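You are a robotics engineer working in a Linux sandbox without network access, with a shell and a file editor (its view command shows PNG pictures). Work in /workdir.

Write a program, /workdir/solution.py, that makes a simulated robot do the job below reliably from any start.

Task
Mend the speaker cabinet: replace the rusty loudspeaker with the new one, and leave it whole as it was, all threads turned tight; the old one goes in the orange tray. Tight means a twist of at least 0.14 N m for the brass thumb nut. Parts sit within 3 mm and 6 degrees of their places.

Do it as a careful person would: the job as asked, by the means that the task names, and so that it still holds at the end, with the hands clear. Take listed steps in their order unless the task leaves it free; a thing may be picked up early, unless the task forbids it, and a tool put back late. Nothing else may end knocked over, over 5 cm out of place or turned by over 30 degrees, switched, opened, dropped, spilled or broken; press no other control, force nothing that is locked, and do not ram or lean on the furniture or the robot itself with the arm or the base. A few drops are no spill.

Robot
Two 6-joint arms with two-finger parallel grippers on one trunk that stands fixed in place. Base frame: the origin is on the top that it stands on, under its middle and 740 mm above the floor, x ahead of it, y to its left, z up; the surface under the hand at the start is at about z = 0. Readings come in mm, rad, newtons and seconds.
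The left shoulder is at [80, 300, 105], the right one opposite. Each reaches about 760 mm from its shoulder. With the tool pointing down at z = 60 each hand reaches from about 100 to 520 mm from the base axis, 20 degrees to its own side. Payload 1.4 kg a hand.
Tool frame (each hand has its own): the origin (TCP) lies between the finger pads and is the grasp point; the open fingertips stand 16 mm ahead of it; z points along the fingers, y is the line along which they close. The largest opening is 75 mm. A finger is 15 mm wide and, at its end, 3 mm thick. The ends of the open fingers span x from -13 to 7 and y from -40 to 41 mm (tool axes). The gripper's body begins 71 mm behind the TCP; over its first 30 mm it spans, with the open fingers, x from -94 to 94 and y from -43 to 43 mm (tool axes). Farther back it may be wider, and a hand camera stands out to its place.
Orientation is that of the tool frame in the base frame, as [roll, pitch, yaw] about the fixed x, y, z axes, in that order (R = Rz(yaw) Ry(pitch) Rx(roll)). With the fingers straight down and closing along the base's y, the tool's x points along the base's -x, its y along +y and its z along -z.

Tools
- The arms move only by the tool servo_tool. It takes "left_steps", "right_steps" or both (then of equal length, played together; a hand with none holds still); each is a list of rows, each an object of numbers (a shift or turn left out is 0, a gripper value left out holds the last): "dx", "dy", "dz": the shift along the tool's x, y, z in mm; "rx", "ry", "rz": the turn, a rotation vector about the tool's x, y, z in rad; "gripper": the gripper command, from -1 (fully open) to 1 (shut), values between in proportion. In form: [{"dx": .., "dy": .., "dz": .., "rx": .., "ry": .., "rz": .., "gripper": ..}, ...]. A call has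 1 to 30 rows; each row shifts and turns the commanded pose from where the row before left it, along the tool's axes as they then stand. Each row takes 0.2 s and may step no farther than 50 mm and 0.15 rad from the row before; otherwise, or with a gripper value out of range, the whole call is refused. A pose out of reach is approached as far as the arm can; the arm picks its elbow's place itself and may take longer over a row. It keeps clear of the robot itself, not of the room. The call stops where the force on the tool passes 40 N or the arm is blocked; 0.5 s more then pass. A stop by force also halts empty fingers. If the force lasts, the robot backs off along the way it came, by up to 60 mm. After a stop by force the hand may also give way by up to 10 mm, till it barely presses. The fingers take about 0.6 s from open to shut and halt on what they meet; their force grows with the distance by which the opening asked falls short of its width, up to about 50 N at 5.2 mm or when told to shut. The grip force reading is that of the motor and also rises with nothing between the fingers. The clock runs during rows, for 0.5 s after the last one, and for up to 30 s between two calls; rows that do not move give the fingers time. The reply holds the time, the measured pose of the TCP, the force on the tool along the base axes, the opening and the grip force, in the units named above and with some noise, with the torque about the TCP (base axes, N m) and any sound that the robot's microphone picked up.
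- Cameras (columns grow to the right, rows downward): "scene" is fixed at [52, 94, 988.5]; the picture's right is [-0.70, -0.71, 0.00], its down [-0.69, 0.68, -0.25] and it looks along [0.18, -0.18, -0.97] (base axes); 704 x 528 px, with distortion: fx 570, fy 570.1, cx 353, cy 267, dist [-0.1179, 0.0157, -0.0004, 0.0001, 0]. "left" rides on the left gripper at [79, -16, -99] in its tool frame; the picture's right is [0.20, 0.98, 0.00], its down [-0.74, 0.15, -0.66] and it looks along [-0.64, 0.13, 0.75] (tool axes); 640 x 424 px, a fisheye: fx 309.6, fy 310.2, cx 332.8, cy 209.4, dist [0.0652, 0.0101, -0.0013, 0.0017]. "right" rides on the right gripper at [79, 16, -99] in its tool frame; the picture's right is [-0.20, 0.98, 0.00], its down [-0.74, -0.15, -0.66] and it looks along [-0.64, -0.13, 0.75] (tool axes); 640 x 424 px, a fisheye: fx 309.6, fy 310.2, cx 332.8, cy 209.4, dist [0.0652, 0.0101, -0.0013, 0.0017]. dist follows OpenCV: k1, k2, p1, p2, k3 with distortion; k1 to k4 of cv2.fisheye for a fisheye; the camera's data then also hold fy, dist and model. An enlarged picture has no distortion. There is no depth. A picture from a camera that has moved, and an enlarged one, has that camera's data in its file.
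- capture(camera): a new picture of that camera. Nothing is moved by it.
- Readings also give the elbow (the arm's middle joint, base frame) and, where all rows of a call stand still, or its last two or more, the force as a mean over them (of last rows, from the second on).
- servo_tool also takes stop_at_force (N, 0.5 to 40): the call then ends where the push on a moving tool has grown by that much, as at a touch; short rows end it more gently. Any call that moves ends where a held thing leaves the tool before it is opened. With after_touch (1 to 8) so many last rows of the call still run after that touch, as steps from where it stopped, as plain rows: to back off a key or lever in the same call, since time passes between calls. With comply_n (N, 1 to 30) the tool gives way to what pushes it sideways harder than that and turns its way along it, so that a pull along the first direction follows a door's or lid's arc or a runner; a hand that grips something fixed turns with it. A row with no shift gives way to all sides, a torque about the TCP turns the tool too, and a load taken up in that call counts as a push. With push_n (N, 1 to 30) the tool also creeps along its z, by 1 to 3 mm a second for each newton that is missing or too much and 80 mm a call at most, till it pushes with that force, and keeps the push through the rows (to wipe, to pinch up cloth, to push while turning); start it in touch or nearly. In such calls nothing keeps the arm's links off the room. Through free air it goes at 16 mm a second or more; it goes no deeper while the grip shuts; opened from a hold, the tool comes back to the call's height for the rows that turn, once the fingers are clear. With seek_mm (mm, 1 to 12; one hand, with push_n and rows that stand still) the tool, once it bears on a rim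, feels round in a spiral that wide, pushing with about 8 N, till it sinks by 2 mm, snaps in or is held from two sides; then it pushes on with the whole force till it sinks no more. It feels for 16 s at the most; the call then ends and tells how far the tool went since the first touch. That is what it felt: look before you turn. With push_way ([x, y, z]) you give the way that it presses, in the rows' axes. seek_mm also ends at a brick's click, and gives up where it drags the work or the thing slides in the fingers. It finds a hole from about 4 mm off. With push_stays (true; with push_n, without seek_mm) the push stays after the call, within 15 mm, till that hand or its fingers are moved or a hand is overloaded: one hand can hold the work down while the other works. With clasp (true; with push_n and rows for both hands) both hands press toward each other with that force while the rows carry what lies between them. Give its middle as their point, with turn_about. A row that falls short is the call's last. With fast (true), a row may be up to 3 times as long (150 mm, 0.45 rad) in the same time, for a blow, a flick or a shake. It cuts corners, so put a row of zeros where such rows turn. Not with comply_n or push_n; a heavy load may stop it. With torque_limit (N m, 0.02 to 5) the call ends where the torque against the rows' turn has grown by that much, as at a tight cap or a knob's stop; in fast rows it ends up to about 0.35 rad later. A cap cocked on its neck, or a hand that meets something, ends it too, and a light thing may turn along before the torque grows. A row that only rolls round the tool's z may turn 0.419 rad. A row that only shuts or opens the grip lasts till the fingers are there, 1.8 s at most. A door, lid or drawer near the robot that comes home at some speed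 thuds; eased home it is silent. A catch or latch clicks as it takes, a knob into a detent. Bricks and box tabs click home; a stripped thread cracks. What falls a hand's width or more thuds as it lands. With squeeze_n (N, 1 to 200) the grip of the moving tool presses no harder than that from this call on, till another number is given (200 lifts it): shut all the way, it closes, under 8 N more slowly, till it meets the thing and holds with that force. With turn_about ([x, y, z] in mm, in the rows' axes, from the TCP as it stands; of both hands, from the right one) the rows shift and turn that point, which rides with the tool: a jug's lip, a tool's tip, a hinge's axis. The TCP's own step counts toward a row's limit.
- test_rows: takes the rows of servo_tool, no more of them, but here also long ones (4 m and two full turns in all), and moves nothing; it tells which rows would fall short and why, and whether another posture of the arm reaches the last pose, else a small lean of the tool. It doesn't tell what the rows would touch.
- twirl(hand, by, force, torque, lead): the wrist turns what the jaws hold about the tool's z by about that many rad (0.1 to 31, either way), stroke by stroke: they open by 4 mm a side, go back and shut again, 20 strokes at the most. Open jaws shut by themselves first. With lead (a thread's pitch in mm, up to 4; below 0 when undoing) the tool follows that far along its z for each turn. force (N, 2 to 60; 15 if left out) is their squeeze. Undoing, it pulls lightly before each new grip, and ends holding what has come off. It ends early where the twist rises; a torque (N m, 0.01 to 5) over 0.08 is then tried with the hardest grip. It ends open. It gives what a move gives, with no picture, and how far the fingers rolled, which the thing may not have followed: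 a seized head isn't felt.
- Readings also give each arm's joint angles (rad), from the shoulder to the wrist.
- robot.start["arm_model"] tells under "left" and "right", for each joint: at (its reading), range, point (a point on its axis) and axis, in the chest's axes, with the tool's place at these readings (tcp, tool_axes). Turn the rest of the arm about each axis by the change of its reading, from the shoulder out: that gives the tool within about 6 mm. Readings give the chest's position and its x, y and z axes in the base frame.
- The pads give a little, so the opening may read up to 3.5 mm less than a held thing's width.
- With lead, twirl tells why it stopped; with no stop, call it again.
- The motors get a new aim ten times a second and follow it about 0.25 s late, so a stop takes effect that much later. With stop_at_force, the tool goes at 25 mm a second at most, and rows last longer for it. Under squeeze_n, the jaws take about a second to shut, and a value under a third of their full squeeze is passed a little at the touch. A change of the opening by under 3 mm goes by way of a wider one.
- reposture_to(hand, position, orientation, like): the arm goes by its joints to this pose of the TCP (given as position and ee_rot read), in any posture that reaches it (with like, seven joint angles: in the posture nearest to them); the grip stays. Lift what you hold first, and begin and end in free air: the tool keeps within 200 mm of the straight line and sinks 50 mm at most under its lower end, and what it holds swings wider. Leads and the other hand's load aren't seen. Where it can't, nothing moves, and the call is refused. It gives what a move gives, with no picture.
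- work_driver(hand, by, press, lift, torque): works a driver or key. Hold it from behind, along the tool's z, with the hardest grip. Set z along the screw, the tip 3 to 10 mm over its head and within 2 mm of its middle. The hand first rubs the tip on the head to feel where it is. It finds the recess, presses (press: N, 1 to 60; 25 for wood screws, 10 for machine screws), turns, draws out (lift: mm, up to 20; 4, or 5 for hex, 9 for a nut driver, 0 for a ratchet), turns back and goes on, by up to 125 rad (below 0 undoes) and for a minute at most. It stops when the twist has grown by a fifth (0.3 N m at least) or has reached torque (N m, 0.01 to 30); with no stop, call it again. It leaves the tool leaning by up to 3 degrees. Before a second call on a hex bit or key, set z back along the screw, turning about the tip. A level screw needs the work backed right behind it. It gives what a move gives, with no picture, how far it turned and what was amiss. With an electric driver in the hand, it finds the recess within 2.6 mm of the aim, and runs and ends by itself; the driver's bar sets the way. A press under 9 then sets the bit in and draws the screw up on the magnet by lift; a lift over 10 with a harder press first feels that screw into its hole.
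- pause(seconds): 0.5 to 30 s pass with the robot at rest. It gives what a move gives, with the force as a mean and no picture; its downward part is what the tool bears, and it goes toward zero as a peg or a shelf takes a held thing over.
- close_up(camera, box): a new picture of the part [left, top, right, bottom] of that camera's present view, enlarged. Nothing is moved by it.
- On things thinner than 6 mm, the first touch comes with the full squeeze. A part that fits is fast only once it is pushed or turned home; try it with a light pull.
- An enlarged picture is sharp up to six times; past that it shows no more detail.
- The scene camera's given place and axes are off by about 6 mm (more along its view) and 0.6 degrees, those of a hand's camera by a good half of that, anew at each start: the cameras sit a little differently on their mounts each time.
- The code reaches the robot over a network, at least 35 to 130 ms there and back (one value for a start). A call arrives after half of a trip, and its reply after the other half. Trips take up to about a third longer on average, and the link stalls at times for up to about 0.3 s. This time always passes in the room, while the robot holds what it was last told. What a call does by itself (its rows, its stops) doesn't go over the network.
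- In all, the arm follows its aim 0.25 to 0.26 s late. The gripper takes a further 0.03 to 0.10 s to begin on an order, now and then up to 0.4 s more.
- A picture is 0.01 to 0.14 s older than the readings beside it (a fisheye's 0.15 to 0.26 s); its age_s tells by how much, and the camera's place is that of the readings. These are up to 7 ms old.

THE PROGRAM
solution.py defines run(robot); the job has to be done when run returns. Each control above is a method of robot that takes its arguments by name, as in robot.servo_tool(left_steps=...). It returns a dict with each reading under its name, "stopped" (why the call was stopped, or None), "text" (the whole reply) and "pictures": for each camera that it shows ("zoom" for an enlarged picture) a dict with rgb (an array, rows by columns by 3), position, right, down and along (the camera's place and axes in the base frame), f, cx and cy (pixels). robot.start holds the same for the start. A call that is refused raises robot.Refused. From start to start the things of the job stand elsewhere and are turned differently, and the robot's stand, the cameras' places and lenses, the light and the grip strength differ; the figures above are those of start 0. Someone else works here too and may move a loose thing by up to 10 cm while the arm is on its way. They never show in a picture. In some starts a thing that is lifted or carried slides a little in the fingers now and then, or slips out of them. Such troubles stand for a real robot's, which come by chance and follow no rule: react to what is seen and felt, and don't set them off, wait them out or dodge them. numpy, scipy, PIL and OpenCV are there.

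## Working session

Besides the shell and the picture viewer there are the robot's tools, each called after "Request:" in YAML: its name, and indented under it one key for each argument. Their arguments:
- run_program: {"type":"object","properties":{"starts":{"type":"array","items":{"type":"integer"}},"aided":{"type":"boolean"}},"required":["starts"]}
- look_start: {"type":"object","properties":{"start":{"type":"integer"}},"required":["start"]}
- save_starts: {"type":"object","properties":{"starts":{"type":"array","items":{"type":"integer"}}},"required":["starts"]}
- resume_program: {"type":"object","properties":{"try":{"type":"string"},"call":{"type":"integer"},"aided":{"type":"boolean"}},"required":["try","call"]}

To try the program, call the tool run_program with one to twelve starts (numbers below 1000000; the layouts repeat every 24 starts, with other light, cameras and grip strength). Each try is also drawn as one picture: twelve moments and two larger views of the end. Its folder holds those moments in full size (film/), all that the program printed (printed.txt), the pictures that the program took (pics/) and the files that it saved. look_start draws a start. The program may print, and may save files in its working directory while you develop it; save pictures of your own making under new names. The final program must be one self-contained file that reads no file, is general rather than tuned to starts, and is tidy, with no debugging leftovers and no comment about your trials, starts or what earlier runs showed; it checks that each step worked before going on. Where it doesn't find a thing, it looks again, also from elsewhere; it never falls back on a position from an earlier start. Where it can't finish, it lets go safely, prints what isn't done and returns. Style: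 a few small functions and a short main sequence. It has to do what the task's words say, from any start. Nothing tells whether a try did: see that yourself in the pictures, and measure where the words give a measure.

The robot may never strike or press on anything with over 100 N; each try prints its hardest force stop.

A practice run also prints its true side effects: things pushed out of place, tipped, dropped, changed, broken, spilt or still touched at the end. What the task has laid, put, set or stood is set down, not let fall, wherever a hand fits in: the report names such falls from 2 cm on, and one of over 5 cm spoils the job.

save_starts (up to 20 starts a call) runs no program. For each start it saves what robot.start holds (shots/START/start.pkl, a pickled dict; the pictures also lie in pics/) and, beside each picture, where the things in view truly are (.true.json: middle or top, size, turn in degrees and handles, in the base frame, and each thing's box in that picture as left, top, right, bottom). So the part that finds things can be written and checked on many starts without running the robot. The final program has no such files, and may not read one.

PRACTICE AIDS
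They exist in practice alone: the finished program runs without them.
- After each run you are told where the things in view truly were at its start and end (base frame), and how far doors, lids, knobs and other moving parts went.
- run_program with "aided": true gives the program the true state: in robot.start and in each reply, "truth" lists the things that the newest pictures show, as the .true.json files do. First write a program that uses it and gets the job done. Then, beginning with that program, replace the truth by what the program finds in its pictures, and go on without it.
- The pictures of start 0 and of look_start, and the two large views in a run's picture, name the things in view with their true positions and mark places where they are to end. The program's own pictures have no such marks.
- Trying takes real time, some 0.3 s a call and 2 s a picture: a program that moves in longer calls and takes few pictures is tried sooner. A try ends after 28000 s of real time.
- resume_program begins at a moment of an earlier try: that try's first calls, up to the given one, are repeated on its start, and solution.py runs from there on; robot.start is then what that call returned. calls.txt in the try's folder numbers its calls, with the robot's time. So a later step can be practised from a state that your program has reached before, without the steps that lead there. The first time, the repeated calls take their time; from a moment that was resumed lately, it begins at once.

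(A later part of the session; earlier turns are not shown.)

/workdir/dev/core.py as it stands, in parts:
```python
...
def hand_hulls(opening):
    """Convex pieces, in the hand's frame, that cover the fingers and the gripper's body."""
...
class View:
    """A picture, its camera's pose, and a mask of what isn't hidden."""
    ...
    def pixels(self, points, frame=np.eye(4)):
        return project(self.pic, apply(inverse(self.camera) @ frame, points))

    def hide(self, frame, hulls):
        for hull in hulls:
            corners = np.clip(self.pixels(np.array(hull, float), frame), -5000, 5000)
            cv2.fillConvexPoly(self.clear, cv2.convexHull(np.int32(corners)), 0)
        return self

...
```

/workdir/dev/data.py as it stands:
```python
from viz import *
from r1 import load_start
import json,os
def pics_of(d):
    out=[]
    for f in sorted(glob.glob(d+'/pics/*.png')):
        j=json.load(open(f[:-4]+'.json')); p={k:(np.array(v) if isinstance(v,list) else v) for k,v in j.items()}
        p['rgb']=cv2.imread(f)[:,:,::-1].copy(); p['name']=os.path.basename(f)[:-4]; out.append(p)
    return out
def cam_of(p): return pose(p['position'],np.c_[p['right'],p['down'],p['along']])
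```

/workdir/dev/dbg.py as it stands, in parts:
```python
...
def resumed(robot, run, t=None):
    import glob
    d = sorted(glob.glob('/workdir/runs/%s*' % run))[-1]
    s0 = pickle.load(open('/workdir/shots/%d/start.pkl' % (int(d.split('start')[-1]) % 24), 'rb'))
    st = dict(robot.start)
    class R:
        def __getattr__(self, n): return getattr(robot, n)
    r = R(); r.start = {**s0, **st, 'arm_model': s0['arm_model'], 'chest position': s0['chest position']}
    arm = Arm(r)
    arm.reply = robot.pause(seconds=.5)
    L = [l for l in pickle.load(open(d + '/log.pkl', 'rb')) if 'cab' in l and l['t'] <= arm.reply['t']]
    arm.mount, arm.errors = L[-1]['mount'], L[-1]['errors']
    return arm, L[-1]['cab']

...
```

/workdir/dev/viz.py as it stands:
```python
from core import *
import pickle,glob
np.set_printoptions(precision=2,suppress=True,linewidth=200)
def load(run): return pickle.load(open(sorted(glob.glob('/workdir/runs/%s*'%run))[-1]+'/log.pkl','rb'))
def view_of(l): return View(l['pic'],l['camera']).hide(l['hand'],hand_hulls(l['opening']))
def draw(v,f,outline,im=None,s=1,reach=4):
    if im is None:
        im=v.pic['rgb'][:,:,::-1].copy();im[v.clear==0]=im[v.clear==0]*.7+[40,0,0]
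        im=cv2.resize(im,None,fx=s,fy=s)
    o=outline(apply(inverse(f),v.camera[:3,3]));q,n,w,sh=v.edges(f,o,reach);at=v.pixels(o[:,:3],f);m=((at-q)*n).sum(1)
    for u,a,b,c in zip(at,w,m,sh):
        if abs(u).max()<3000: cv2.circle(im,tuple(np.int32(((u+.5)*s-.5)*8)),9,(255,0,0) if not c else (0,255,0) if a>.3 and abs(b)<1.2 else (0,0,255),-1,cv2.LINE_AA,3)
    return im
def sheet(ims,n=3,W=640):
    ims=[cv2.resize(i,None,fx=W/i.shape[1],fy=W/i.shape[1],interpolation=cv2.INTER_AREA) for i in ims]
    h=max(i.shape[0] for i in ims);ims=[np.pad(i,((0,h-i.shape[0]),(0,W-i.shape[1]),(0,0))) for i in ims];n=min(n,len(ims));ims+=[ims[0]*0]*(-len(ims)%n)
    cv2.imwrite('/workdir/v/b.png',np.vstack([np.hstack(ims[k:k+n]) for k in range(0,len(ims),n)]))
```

View /workdir/runs/022_start0/film.png

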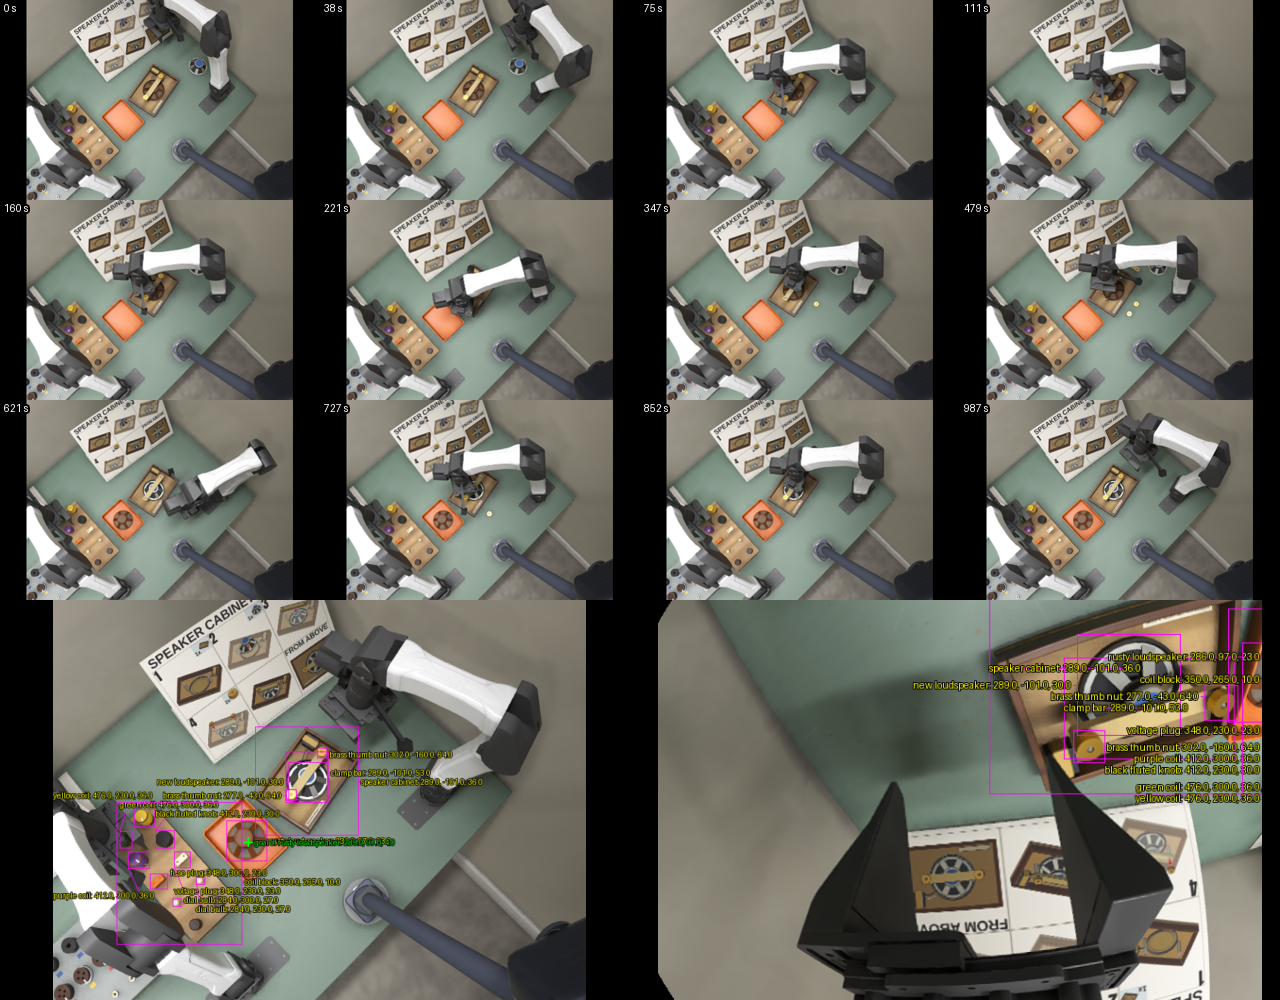

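```bash
cd /workdir/runs; d=$(ls -d 022*); cp ../dev/job.py ../dev/job_v1.py; awk '$1>646' $d/trace.txt | grep "take_nut\|stroke\|tighten\|end\|lower\|check_hold" | sed 's/  */ /g; s/ tilt 0$//; s/= None//; s/\.0\b//g; s/< //; s/(right hand).*//' | cut -c1-150 | tail -42; cd ../dev; cat > fv.py <<'EOF'
"""fv.py RUN id[:k],id[:k] [W] [crop] : overlay logged fits"""
import sys
from data import *
d=sorted(glob.glob('/workdir/runs/%s*'%sys.argv[1]))[-1]
LOG,SNAP=pickle.load(open(d+'/fits.pkl','rb'))
def pic_of(d,i):
    f=glob.glob(d+'/pics/%03d_*.png'%i)[0]; j=json.load(open(f[:-4]+'.json')); p={k:(np.array(v) if isinstance(v,list) else v) for k,v in j.items()}
    p['rgb']=cv2.imread(f)[:,:,::-1].copy(); return p
ims=[]
for a in sys.argv[2].split(','):
    i=int(a.split(':')[0]); L=[l for l in LOG if l['id']==i]
    if not L: ims.append(pic_of(d,i)['rgb'][:,:,::-1]); continue
    l=L[int(a.split(':')[1])] if ':' in a else max(L,key=lambda l:l['score'])
    v=View(pic_of(d,i),l['camera']).hide(l['hand'],hand_hulls(l['opening'])); o=globals()[l['outline']]
    print(i,[(x['outline'][:3],round(x['score'],2),x['frame'][:3,3].round(1).tolist()) for x in L][:6])
    if len(sys.argv)>4:
        im=draw(v,l['frame'],o,s=4); c=np.int32(v.pixels(np.array([[0,0,6.]]),l['frame'])[0]*4); r=int(sys.argv[4])*4
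        im=np.pad(im,((r,r),(r,r),(0,0)))[c[1]:c[1]+2*r,c[0]:c[0]+2*r].copy()
    else: im=draw(v,l['frame'],o)
    cv2.putText(im,a,(5,18),0,.6,(255,255,0),1); ims.append(im)
W=int(sys.argv[3]) if len(sys.argv)>3 else 640
sheet(ims,max(1,1920//W),W)
EOF
python3 fv.py 022 27,29,33 500; cp ../v/b.png ../v/c.png; python3 fv.py 022 159,162,166,168,170,302,306,496 400 50
```

```text
 750.5 596 take_nut nut -60 1.4 30 = 58.81 [0.87, 0.71] [-59.54 0.61 77.69] [ 288.6 -102.3 1. -77.4] true [277, -42, 65] -5
 753.6 597 stroke -60 1.4 -1.4 -1.5  F [0.3, 0.5, 1.4] Mz 0.08 w 20.6 
 759.6 602 take_nut nut -60 1.4 30 = 58.7 [0.87, 0.72] [-59.9 0.67 76.23] [ 289.6 -102.2 1.6 -77.2] true [277, -42, 65] -165
 763.4 603 stroke -60 1.4 -1.4 -1.5  F [2.2, 3.2, 0.4] Mz 0.05 w 20.6 
 768.5 607 take_nut nut -60 1.4 30 = 58.63 [0.87, 0.83] [-59.68 0.52 75.72] [ 289.1 -102. 1.1 -77.3] true [277, -42, 65] 36
 771.3 608 stroke -60 1.4 -1.4 -1.5 = stopped in row 8 
 776.1 612 take_nut nut -60 1.4 50 = 57.96 [0.87, 0.75] [-60.95 -0.13 75.4 ] [ 289.5 -102.8 1.3 -77.4] true [277, -42, 64] -71
 783.9 621 tighten [0.15, 0.23, 0.22, 0.23, 0.27, 0.26, 0.25, 0.4, 0.4]
 809.7 645 check_hold = 2.53 [0.76] [-2.9 -0. 19.42] tilt [ 1.48 -0.18]
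 814.8 648 check_hold = 0.19 [0.74] [-2.77 -0.03 19.28] tilt [ 1.34 -0.2 ]
 828.5 670 lower [-0. 0. 5.8]1.8 [ 0.6 -0.2 1.7]0.5 [ 0.1 1.2 -1.2]3.2 [ 0.3 0.9 -1.7]10.1
 842.3 684 take_nut nut 60 1.4 30 = 62.57 [0.85, 0.81] [60.62 -0.04 79.5 ] [ 287.8 -102.7 -0.7 -77.3] true [301, -160, 69] 157
 845.4 685 stroke 60 1.4 -1.4 -1.5  F [1.4, -0.2, 5.4] Mz 0.04 w 20.6 
 851.6 690 take_nut nut 60 1.4 30 = 61.92 [0.84, 0.75] [60.54 -0.13 78.89] [ 288.4 -103.4 0. -77.1] true [301, -160, 69] -3
 854.7 691 stroke 60 1.4 -1.4 -1.5  F [1.9, 2.5, 0.2] Mz 0.07 w 20.6 
 859.8 695 take_nut nut 60 1.4 30 = 61.4 [0.84, 0.71] [60.58 0.21 79.24] [ 288.2 -103.1 -0.1 -77.3] true [301, -160, 68] -162
 862.5 696 stroke 60 1.4 -1.4 -1.5  F [0, 2.1, 1.5] Mz 0.02 w 21 
 869.8 702 take_nut nut 60 1.4 30 = 61.54 [0.84, 0.76] [61.45 0.35 78.89] [ 287.2 -103. -0.3 -76.9] true [301, -160, 68] 39
 873.1 703 stroke 60 1.4 -1.4 -1.5  F [2.4, 1.2, 2] Mz 0.06 w 20.6 
 879.3 708 take_nut nut 60 1.4 30 = 61.37 [0.83, 0.89] [61.03 0.01 78.46] [ 288. -102.8 -0.3 -77.3] true [301, -160, 68] -120
 882.4 709 stroke 60 1.4 -1.4 -1.5  F [4, 1.5, 1.6] Mz 0.03 w 20.6 
 891.2 717 take_nut nut 60 1.4 30 = 61.12 [0.83, 0.8] [61.14 0.28 77.93] [ 288.1 -103.1 -0.6 -77.1] true [301, -160, 67] 80
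 894.5 718 stroke 60 1.4 -1.4 -1.5  F [3.7, 0.2, 3.5] Mz 0.03 w 21 
 899.4 722 take_nut nut 60 1.4 30 = 60.94 [0.82, 0.71] [61.38 -0.14 77.15] [ 288.5 -103.1 0.1 -77.4] true [301, -160, 67] -80
 902.5 723 stroke 60 1.4 -1.4 -1.5  F [0.8, 1.9, 0.1] Mz 0.06 w 20.6 
 908.8 728 take_nut nut 60 1.4 30 = 60.48 [0.85, 0.83] [60.8 0.12 77.54] [ 288.7 -103.7 -0.1 -77.4] true [301, -160, 67] 122
 912.1 729 stroke 60 1.4 -1.4 -1.5  F [0.9, 1.6, 3] Mz 0.09 w 20.6 
 917.2 733 take_nut nut 60 1.4 30 = 60.47 [0.83, 0.87] [60.97 0.58 78.14] [ 287.6 -103.1 -0.5 -77.1] true [301, -160, 66] -38
 920.4 734 stroke 60 1.4 -1.4 -1.5  F [4.7, 1.9, 3.8] Mz 0.03 w 21 
 927.3 740 take_nut nut 60 1.4 30 = 60.12 [0.83, 0.81] [60.95 0.09 76.48] [ 288.3 -102.9 0.1 -77.2] true [301, -160, 66] 163
 930 741 stroke 60 1.4 -1.4 -1.5  F [2.8, 1, 3.7] Mz 0.04 w 20.6 
 935.3 745 take_nut nut 60 1.4 30 = 59.94 [0.83, 0.76] [60.22 0.09 77.46] [ 288. -102.9 -0.2 -77.1] true [301, -160, 66] 3
 938.4 746 stroke 60 1.4 -1.4 -1.5  F [2.6, 0.9, 4.1] Mz 0.04 w 20.6 
 946.4 753 take_nut nut 60 1.4 30 = 59.59 [0.83, 0.77] [61.33 -0.12 76.59] [ 288.3 -102.9 -0.2 -77.2] true [301, -160, 65] -156
 949.4 754 stroke 60 1.4 -1.4 -1.5  F [3.8, 1.3, 3.7] Mz 0.06 w 20.6 
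 955.8 759 take_nut nut 60 1.4 30 = 58.86 [0.83, 0.72] [60.67 0.37 76.54] [ 288.1 -103.3 -0.4 -77.3] true [301, -160, 65] 45
 958.8 760 stroke 60 1.4 -1.4 -1.5  F [2.4, 0.4, 4.2] Mz 0.04 w 21 
 965.3 765 take_nut nut 60 1.4 30 = 58.31 [0.81, 0.72] [60.15 -0.33 75.23] [ 288.4 -103.4 -0.2 -77.2] true [301, -160, 65] -115
 967.8 766 stroke 60 1.4 -1.4 -1.5 = stopped in row 7 
 974 772 take_nut nut 60 1.4 50 = 58.17 [0.83, 0.78] [60.53 -0.27 75.46] [ 288.6 -103.1 -0. -77.3] true [302, -160, 64] 140
 980 779 tighten [0.14, 0.2, 0.26, 0.28, 0.28, 0.37, 0.35]
 986.5 782 end fmax 17.501428513124292 real 861 cpu 24Traceback (most recent call last):
  File "/workdir/dev/fv.py", line 14, in <module>
    v=View(pic_of(d,i),l['camera']).hide(l['hand'],hand_hulls(l['opening'])); o=globals()[l['outline']]
           ~~~~~~^^^^^
  File "/workdir/dev/fv.py", line 7, in pic_of
    f=glob.glob(d+'/pics/%03d_*.png'%i)[0]; j=json.load(open(f[:-4]+'.json')); p={k:(np.array(v) if isinstance(v,list) else v) for k,v in j.items()}
      ~~~~~~~~~~~~~~~~~~~~~~~~~~~~~~~~~^^^
IndexError: list index out of range
Traceback (most recent call last):
  File "/workdir/dev/fv.py", line 14, in <module>
    v=View(pic_of(d,i),l['camera']).hide(l['hand'],hand_hulls(l['opening'])); o=globals()[l['outline']]
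           ~~~~~~^^^^^
  File "/workdir/dev/fv.py", line 7, in pic_of
    f=glob.glob(d+'/pics/%03d_*.png'%i)[0]; j=json.load(open(f[:-4]+'.json')); p={k:(np.array(v) if isinstance(v,list) else v) for k,v in j.items()}
      ~~~~~~~~~~~~~~~~~~~~~~~~~~~~~~~~~^^^
IndexError: list index out of range
```

View /workdir/v/c.png

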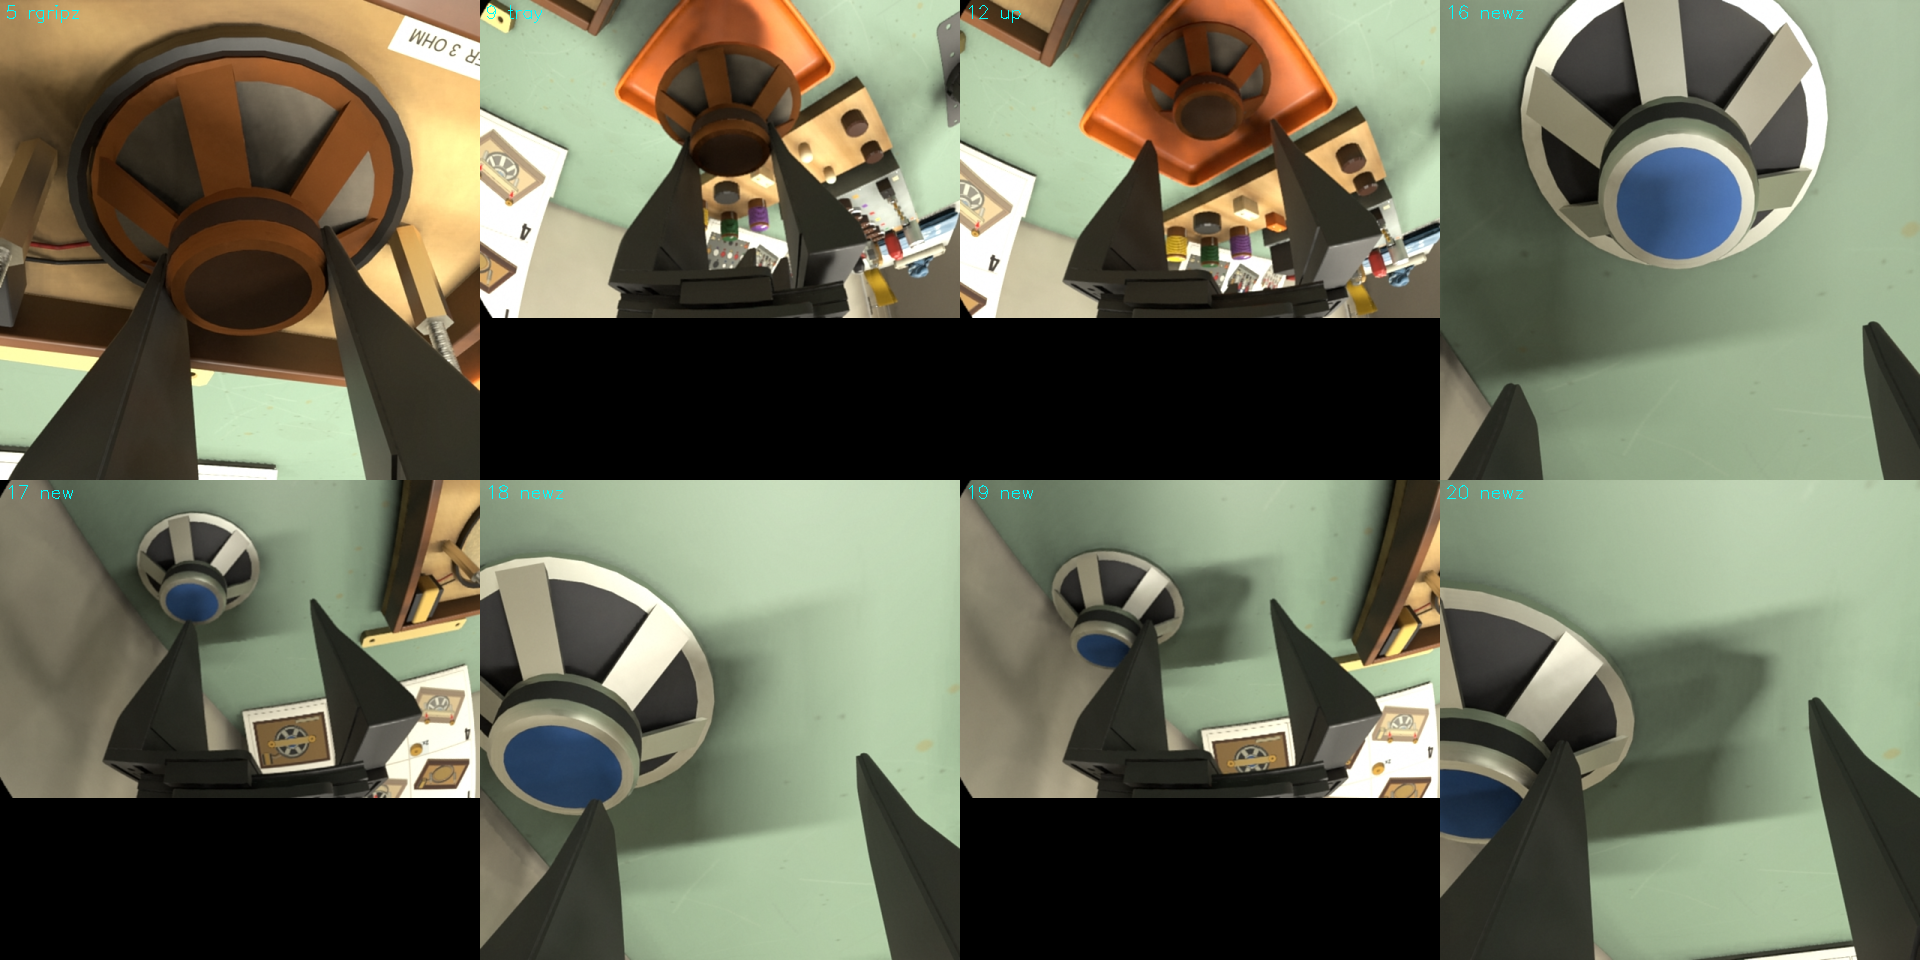

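View /workdir/v/b.png

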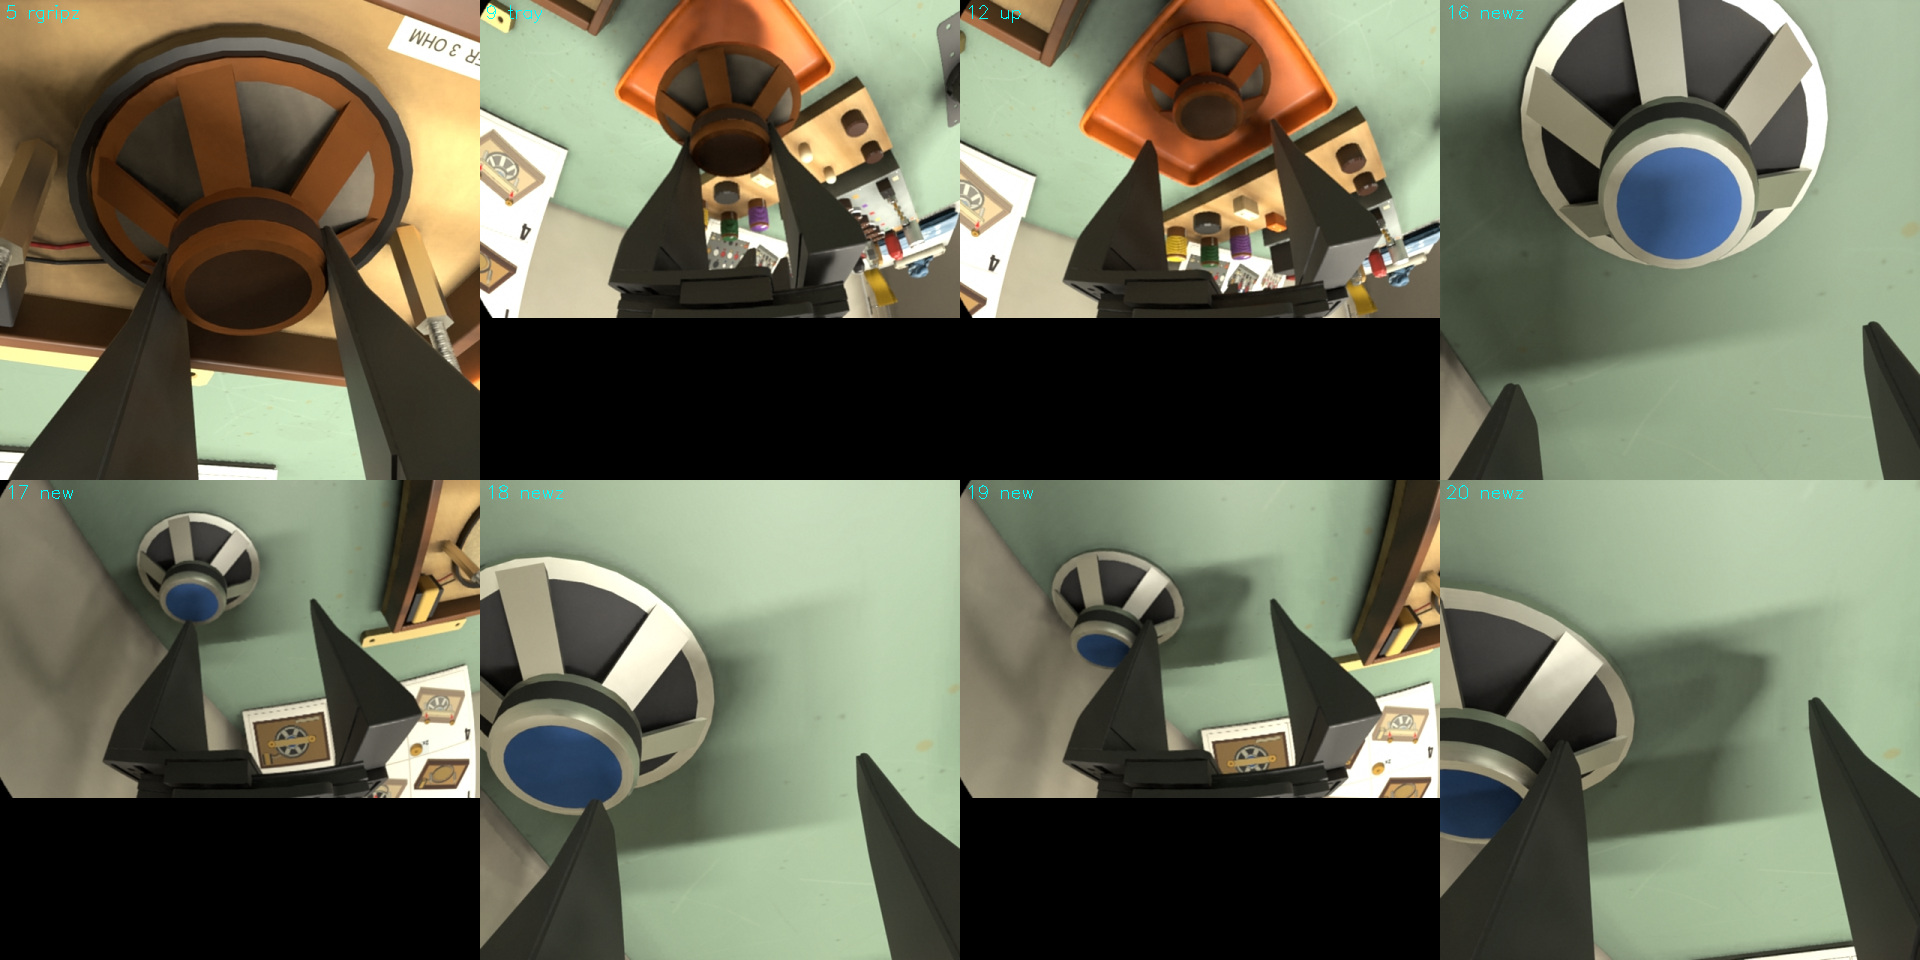

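```bash
cd /workdir/runs/022_start0; ls pics | wc -l; ls pics | grep png | head -24 | tr '\n' ' '; ls pics | grep png | tail -5 | tr '\n' ' '; sed -n '1,6p;26,30p' calls.txt; du -sh .
```

```text
416
000_left.png 000_right.png 000_scene.png 002_right.png 003_zoom.png 006_right.png 007_zoom.png 009_right.png 010_zoom.png 013_right.png 015_right.png 018_right.png 020_right.png 023_right.png 025_right.png 029_right.png 033_right.png 035_right.png 037_right.png 040_right.png 043_right.png 048_right.png 051_right.png 057_right.png 800_right.png 805_right.png 814_right.png 820_right.png 826_right.png 1 2.5 s servo_tool
2 2.6 s capture
3 2.7 s close_up
4 5.2 s servo_tool
5 5.3 s capture
6 5.5 s close_up
26 38.0 s servo_tool
27 38.1 s capture
28 39.8 s servo_tool
29 39.9 s capture
30 42.5 s servo_tool
82M	.
```

```bash
cd /workdir/runs/022_start0; grep -c "capture\|close_up" calls.txt; cd ../../dev; python3 - <<'EOF'
s=open('fv.py').read()
s=s.replace("f=glob.glob(d+'/pics/%03d_*.png'%i)[0];","f=FILES[CALLS.index(i)];")
s=s.replace("def pic_of","FILES=sorted(glob.glob(d+'/pics/*.png'),key=lambda f:int(os.path.basename(f).split('_')[0]))[3:]\nCALLS=[int(l.split()[0]) for l in open(d+'/calls.txt') if 'capture' in l or 'close_up' in l]\ndef pic_of")
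open('fv.py','w').write(s)
EOF
python3 fv.py 022 27,29,33 500; cp ../v/b.png ../v/c.png; python3 fv.py 022 159,162,166,168,170,302,306,496 400 50;  python3 -c "
import cv2,numpy as np
a=cv2.imread('/workdir/v/c.png');b=cv2.imread('/workdir/v/b.png');a=np.pad(a,((0,0),(0,b.shape[1]-a.shape[1]),(0,0)));cv2.imwrite('/workdir/v/b.png',np.vstack([a,b]))"
```

```text
205
27 [('tra', np.float64(0.0), [259.7, -359.1, 0.0]), ('tra', np.float64(1.0), [295.8, -147.9, 0.1]), ('tra', np.float64(0.53), [516.9, -321.4, 3.8]), ('tra', np.float64(1.0), [308.8, -128.2, -0.8])]
29 [('tra', np.float64(0.0), [222.3, -342.9, 0.0]), ('tra', np.float64(0.93), [295.6, -139.6, -1.5]), ('tra', np.float64(0.75), [306.7, -120.9, -0.8]), ('tra', np.float64(0.34), [270.1, -151.8, -2.5])]
33 [('cab', np.float64(0.84), [288.8, -103.0, -0.2]), ('tra', np.float64(0.05), [195.9, -127.6, -0.0]), ('tra', np.float64(0.67), [280.8, 94.3, 1.3]), ('tra', np.float64(0.69), [298.0, 111.6, 0.1]), ('tra', np.float64(0.74), [299.9, -143.7, 1.8]), ('tra', np.float64(0.75), [280.7, -58.6, 1.8])]
159 [('cab', np.float64(0.85), [289.6, -103.7, 0.3]), ('nut', np.float64(0.82), [273.7, -47.1, 67.6])]
162 [('nut', np.float64(0.8), [275.5, -46.1, 64.5])]
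166 [('nut', np.float64(0.7), [274.5, -45.9, 65.6])]
168 [('nut', np.float64(0.71), [271.4, -45.8, 68.7])]
170 [('nut', np.float64(0.63), [273.5, -45.3, 66.2]), ('nut', np.float64(0.65), [273.3, -45.4, 66.6]), ('nut', np.float64(0.89), [301.1, -160.9, 59.2])]
302 [('nut', np.float64(0.8), [295.8, -162.9, 69.1])]
306 [('nut', np.float64(0.63), [299.1, -162.6, 64.7]), ('nut', np.float64(0.62), [299.4, -162.4, 64.3]), ('nut', np.float64(0.63), [347.9, -172.4, -2.6]), ('nut', np.float64(0.33), [342.9, -173.9, 12.0])]
496 [('nut', np.float64(0.98), [167.6, -131.5, -0.3])]
```

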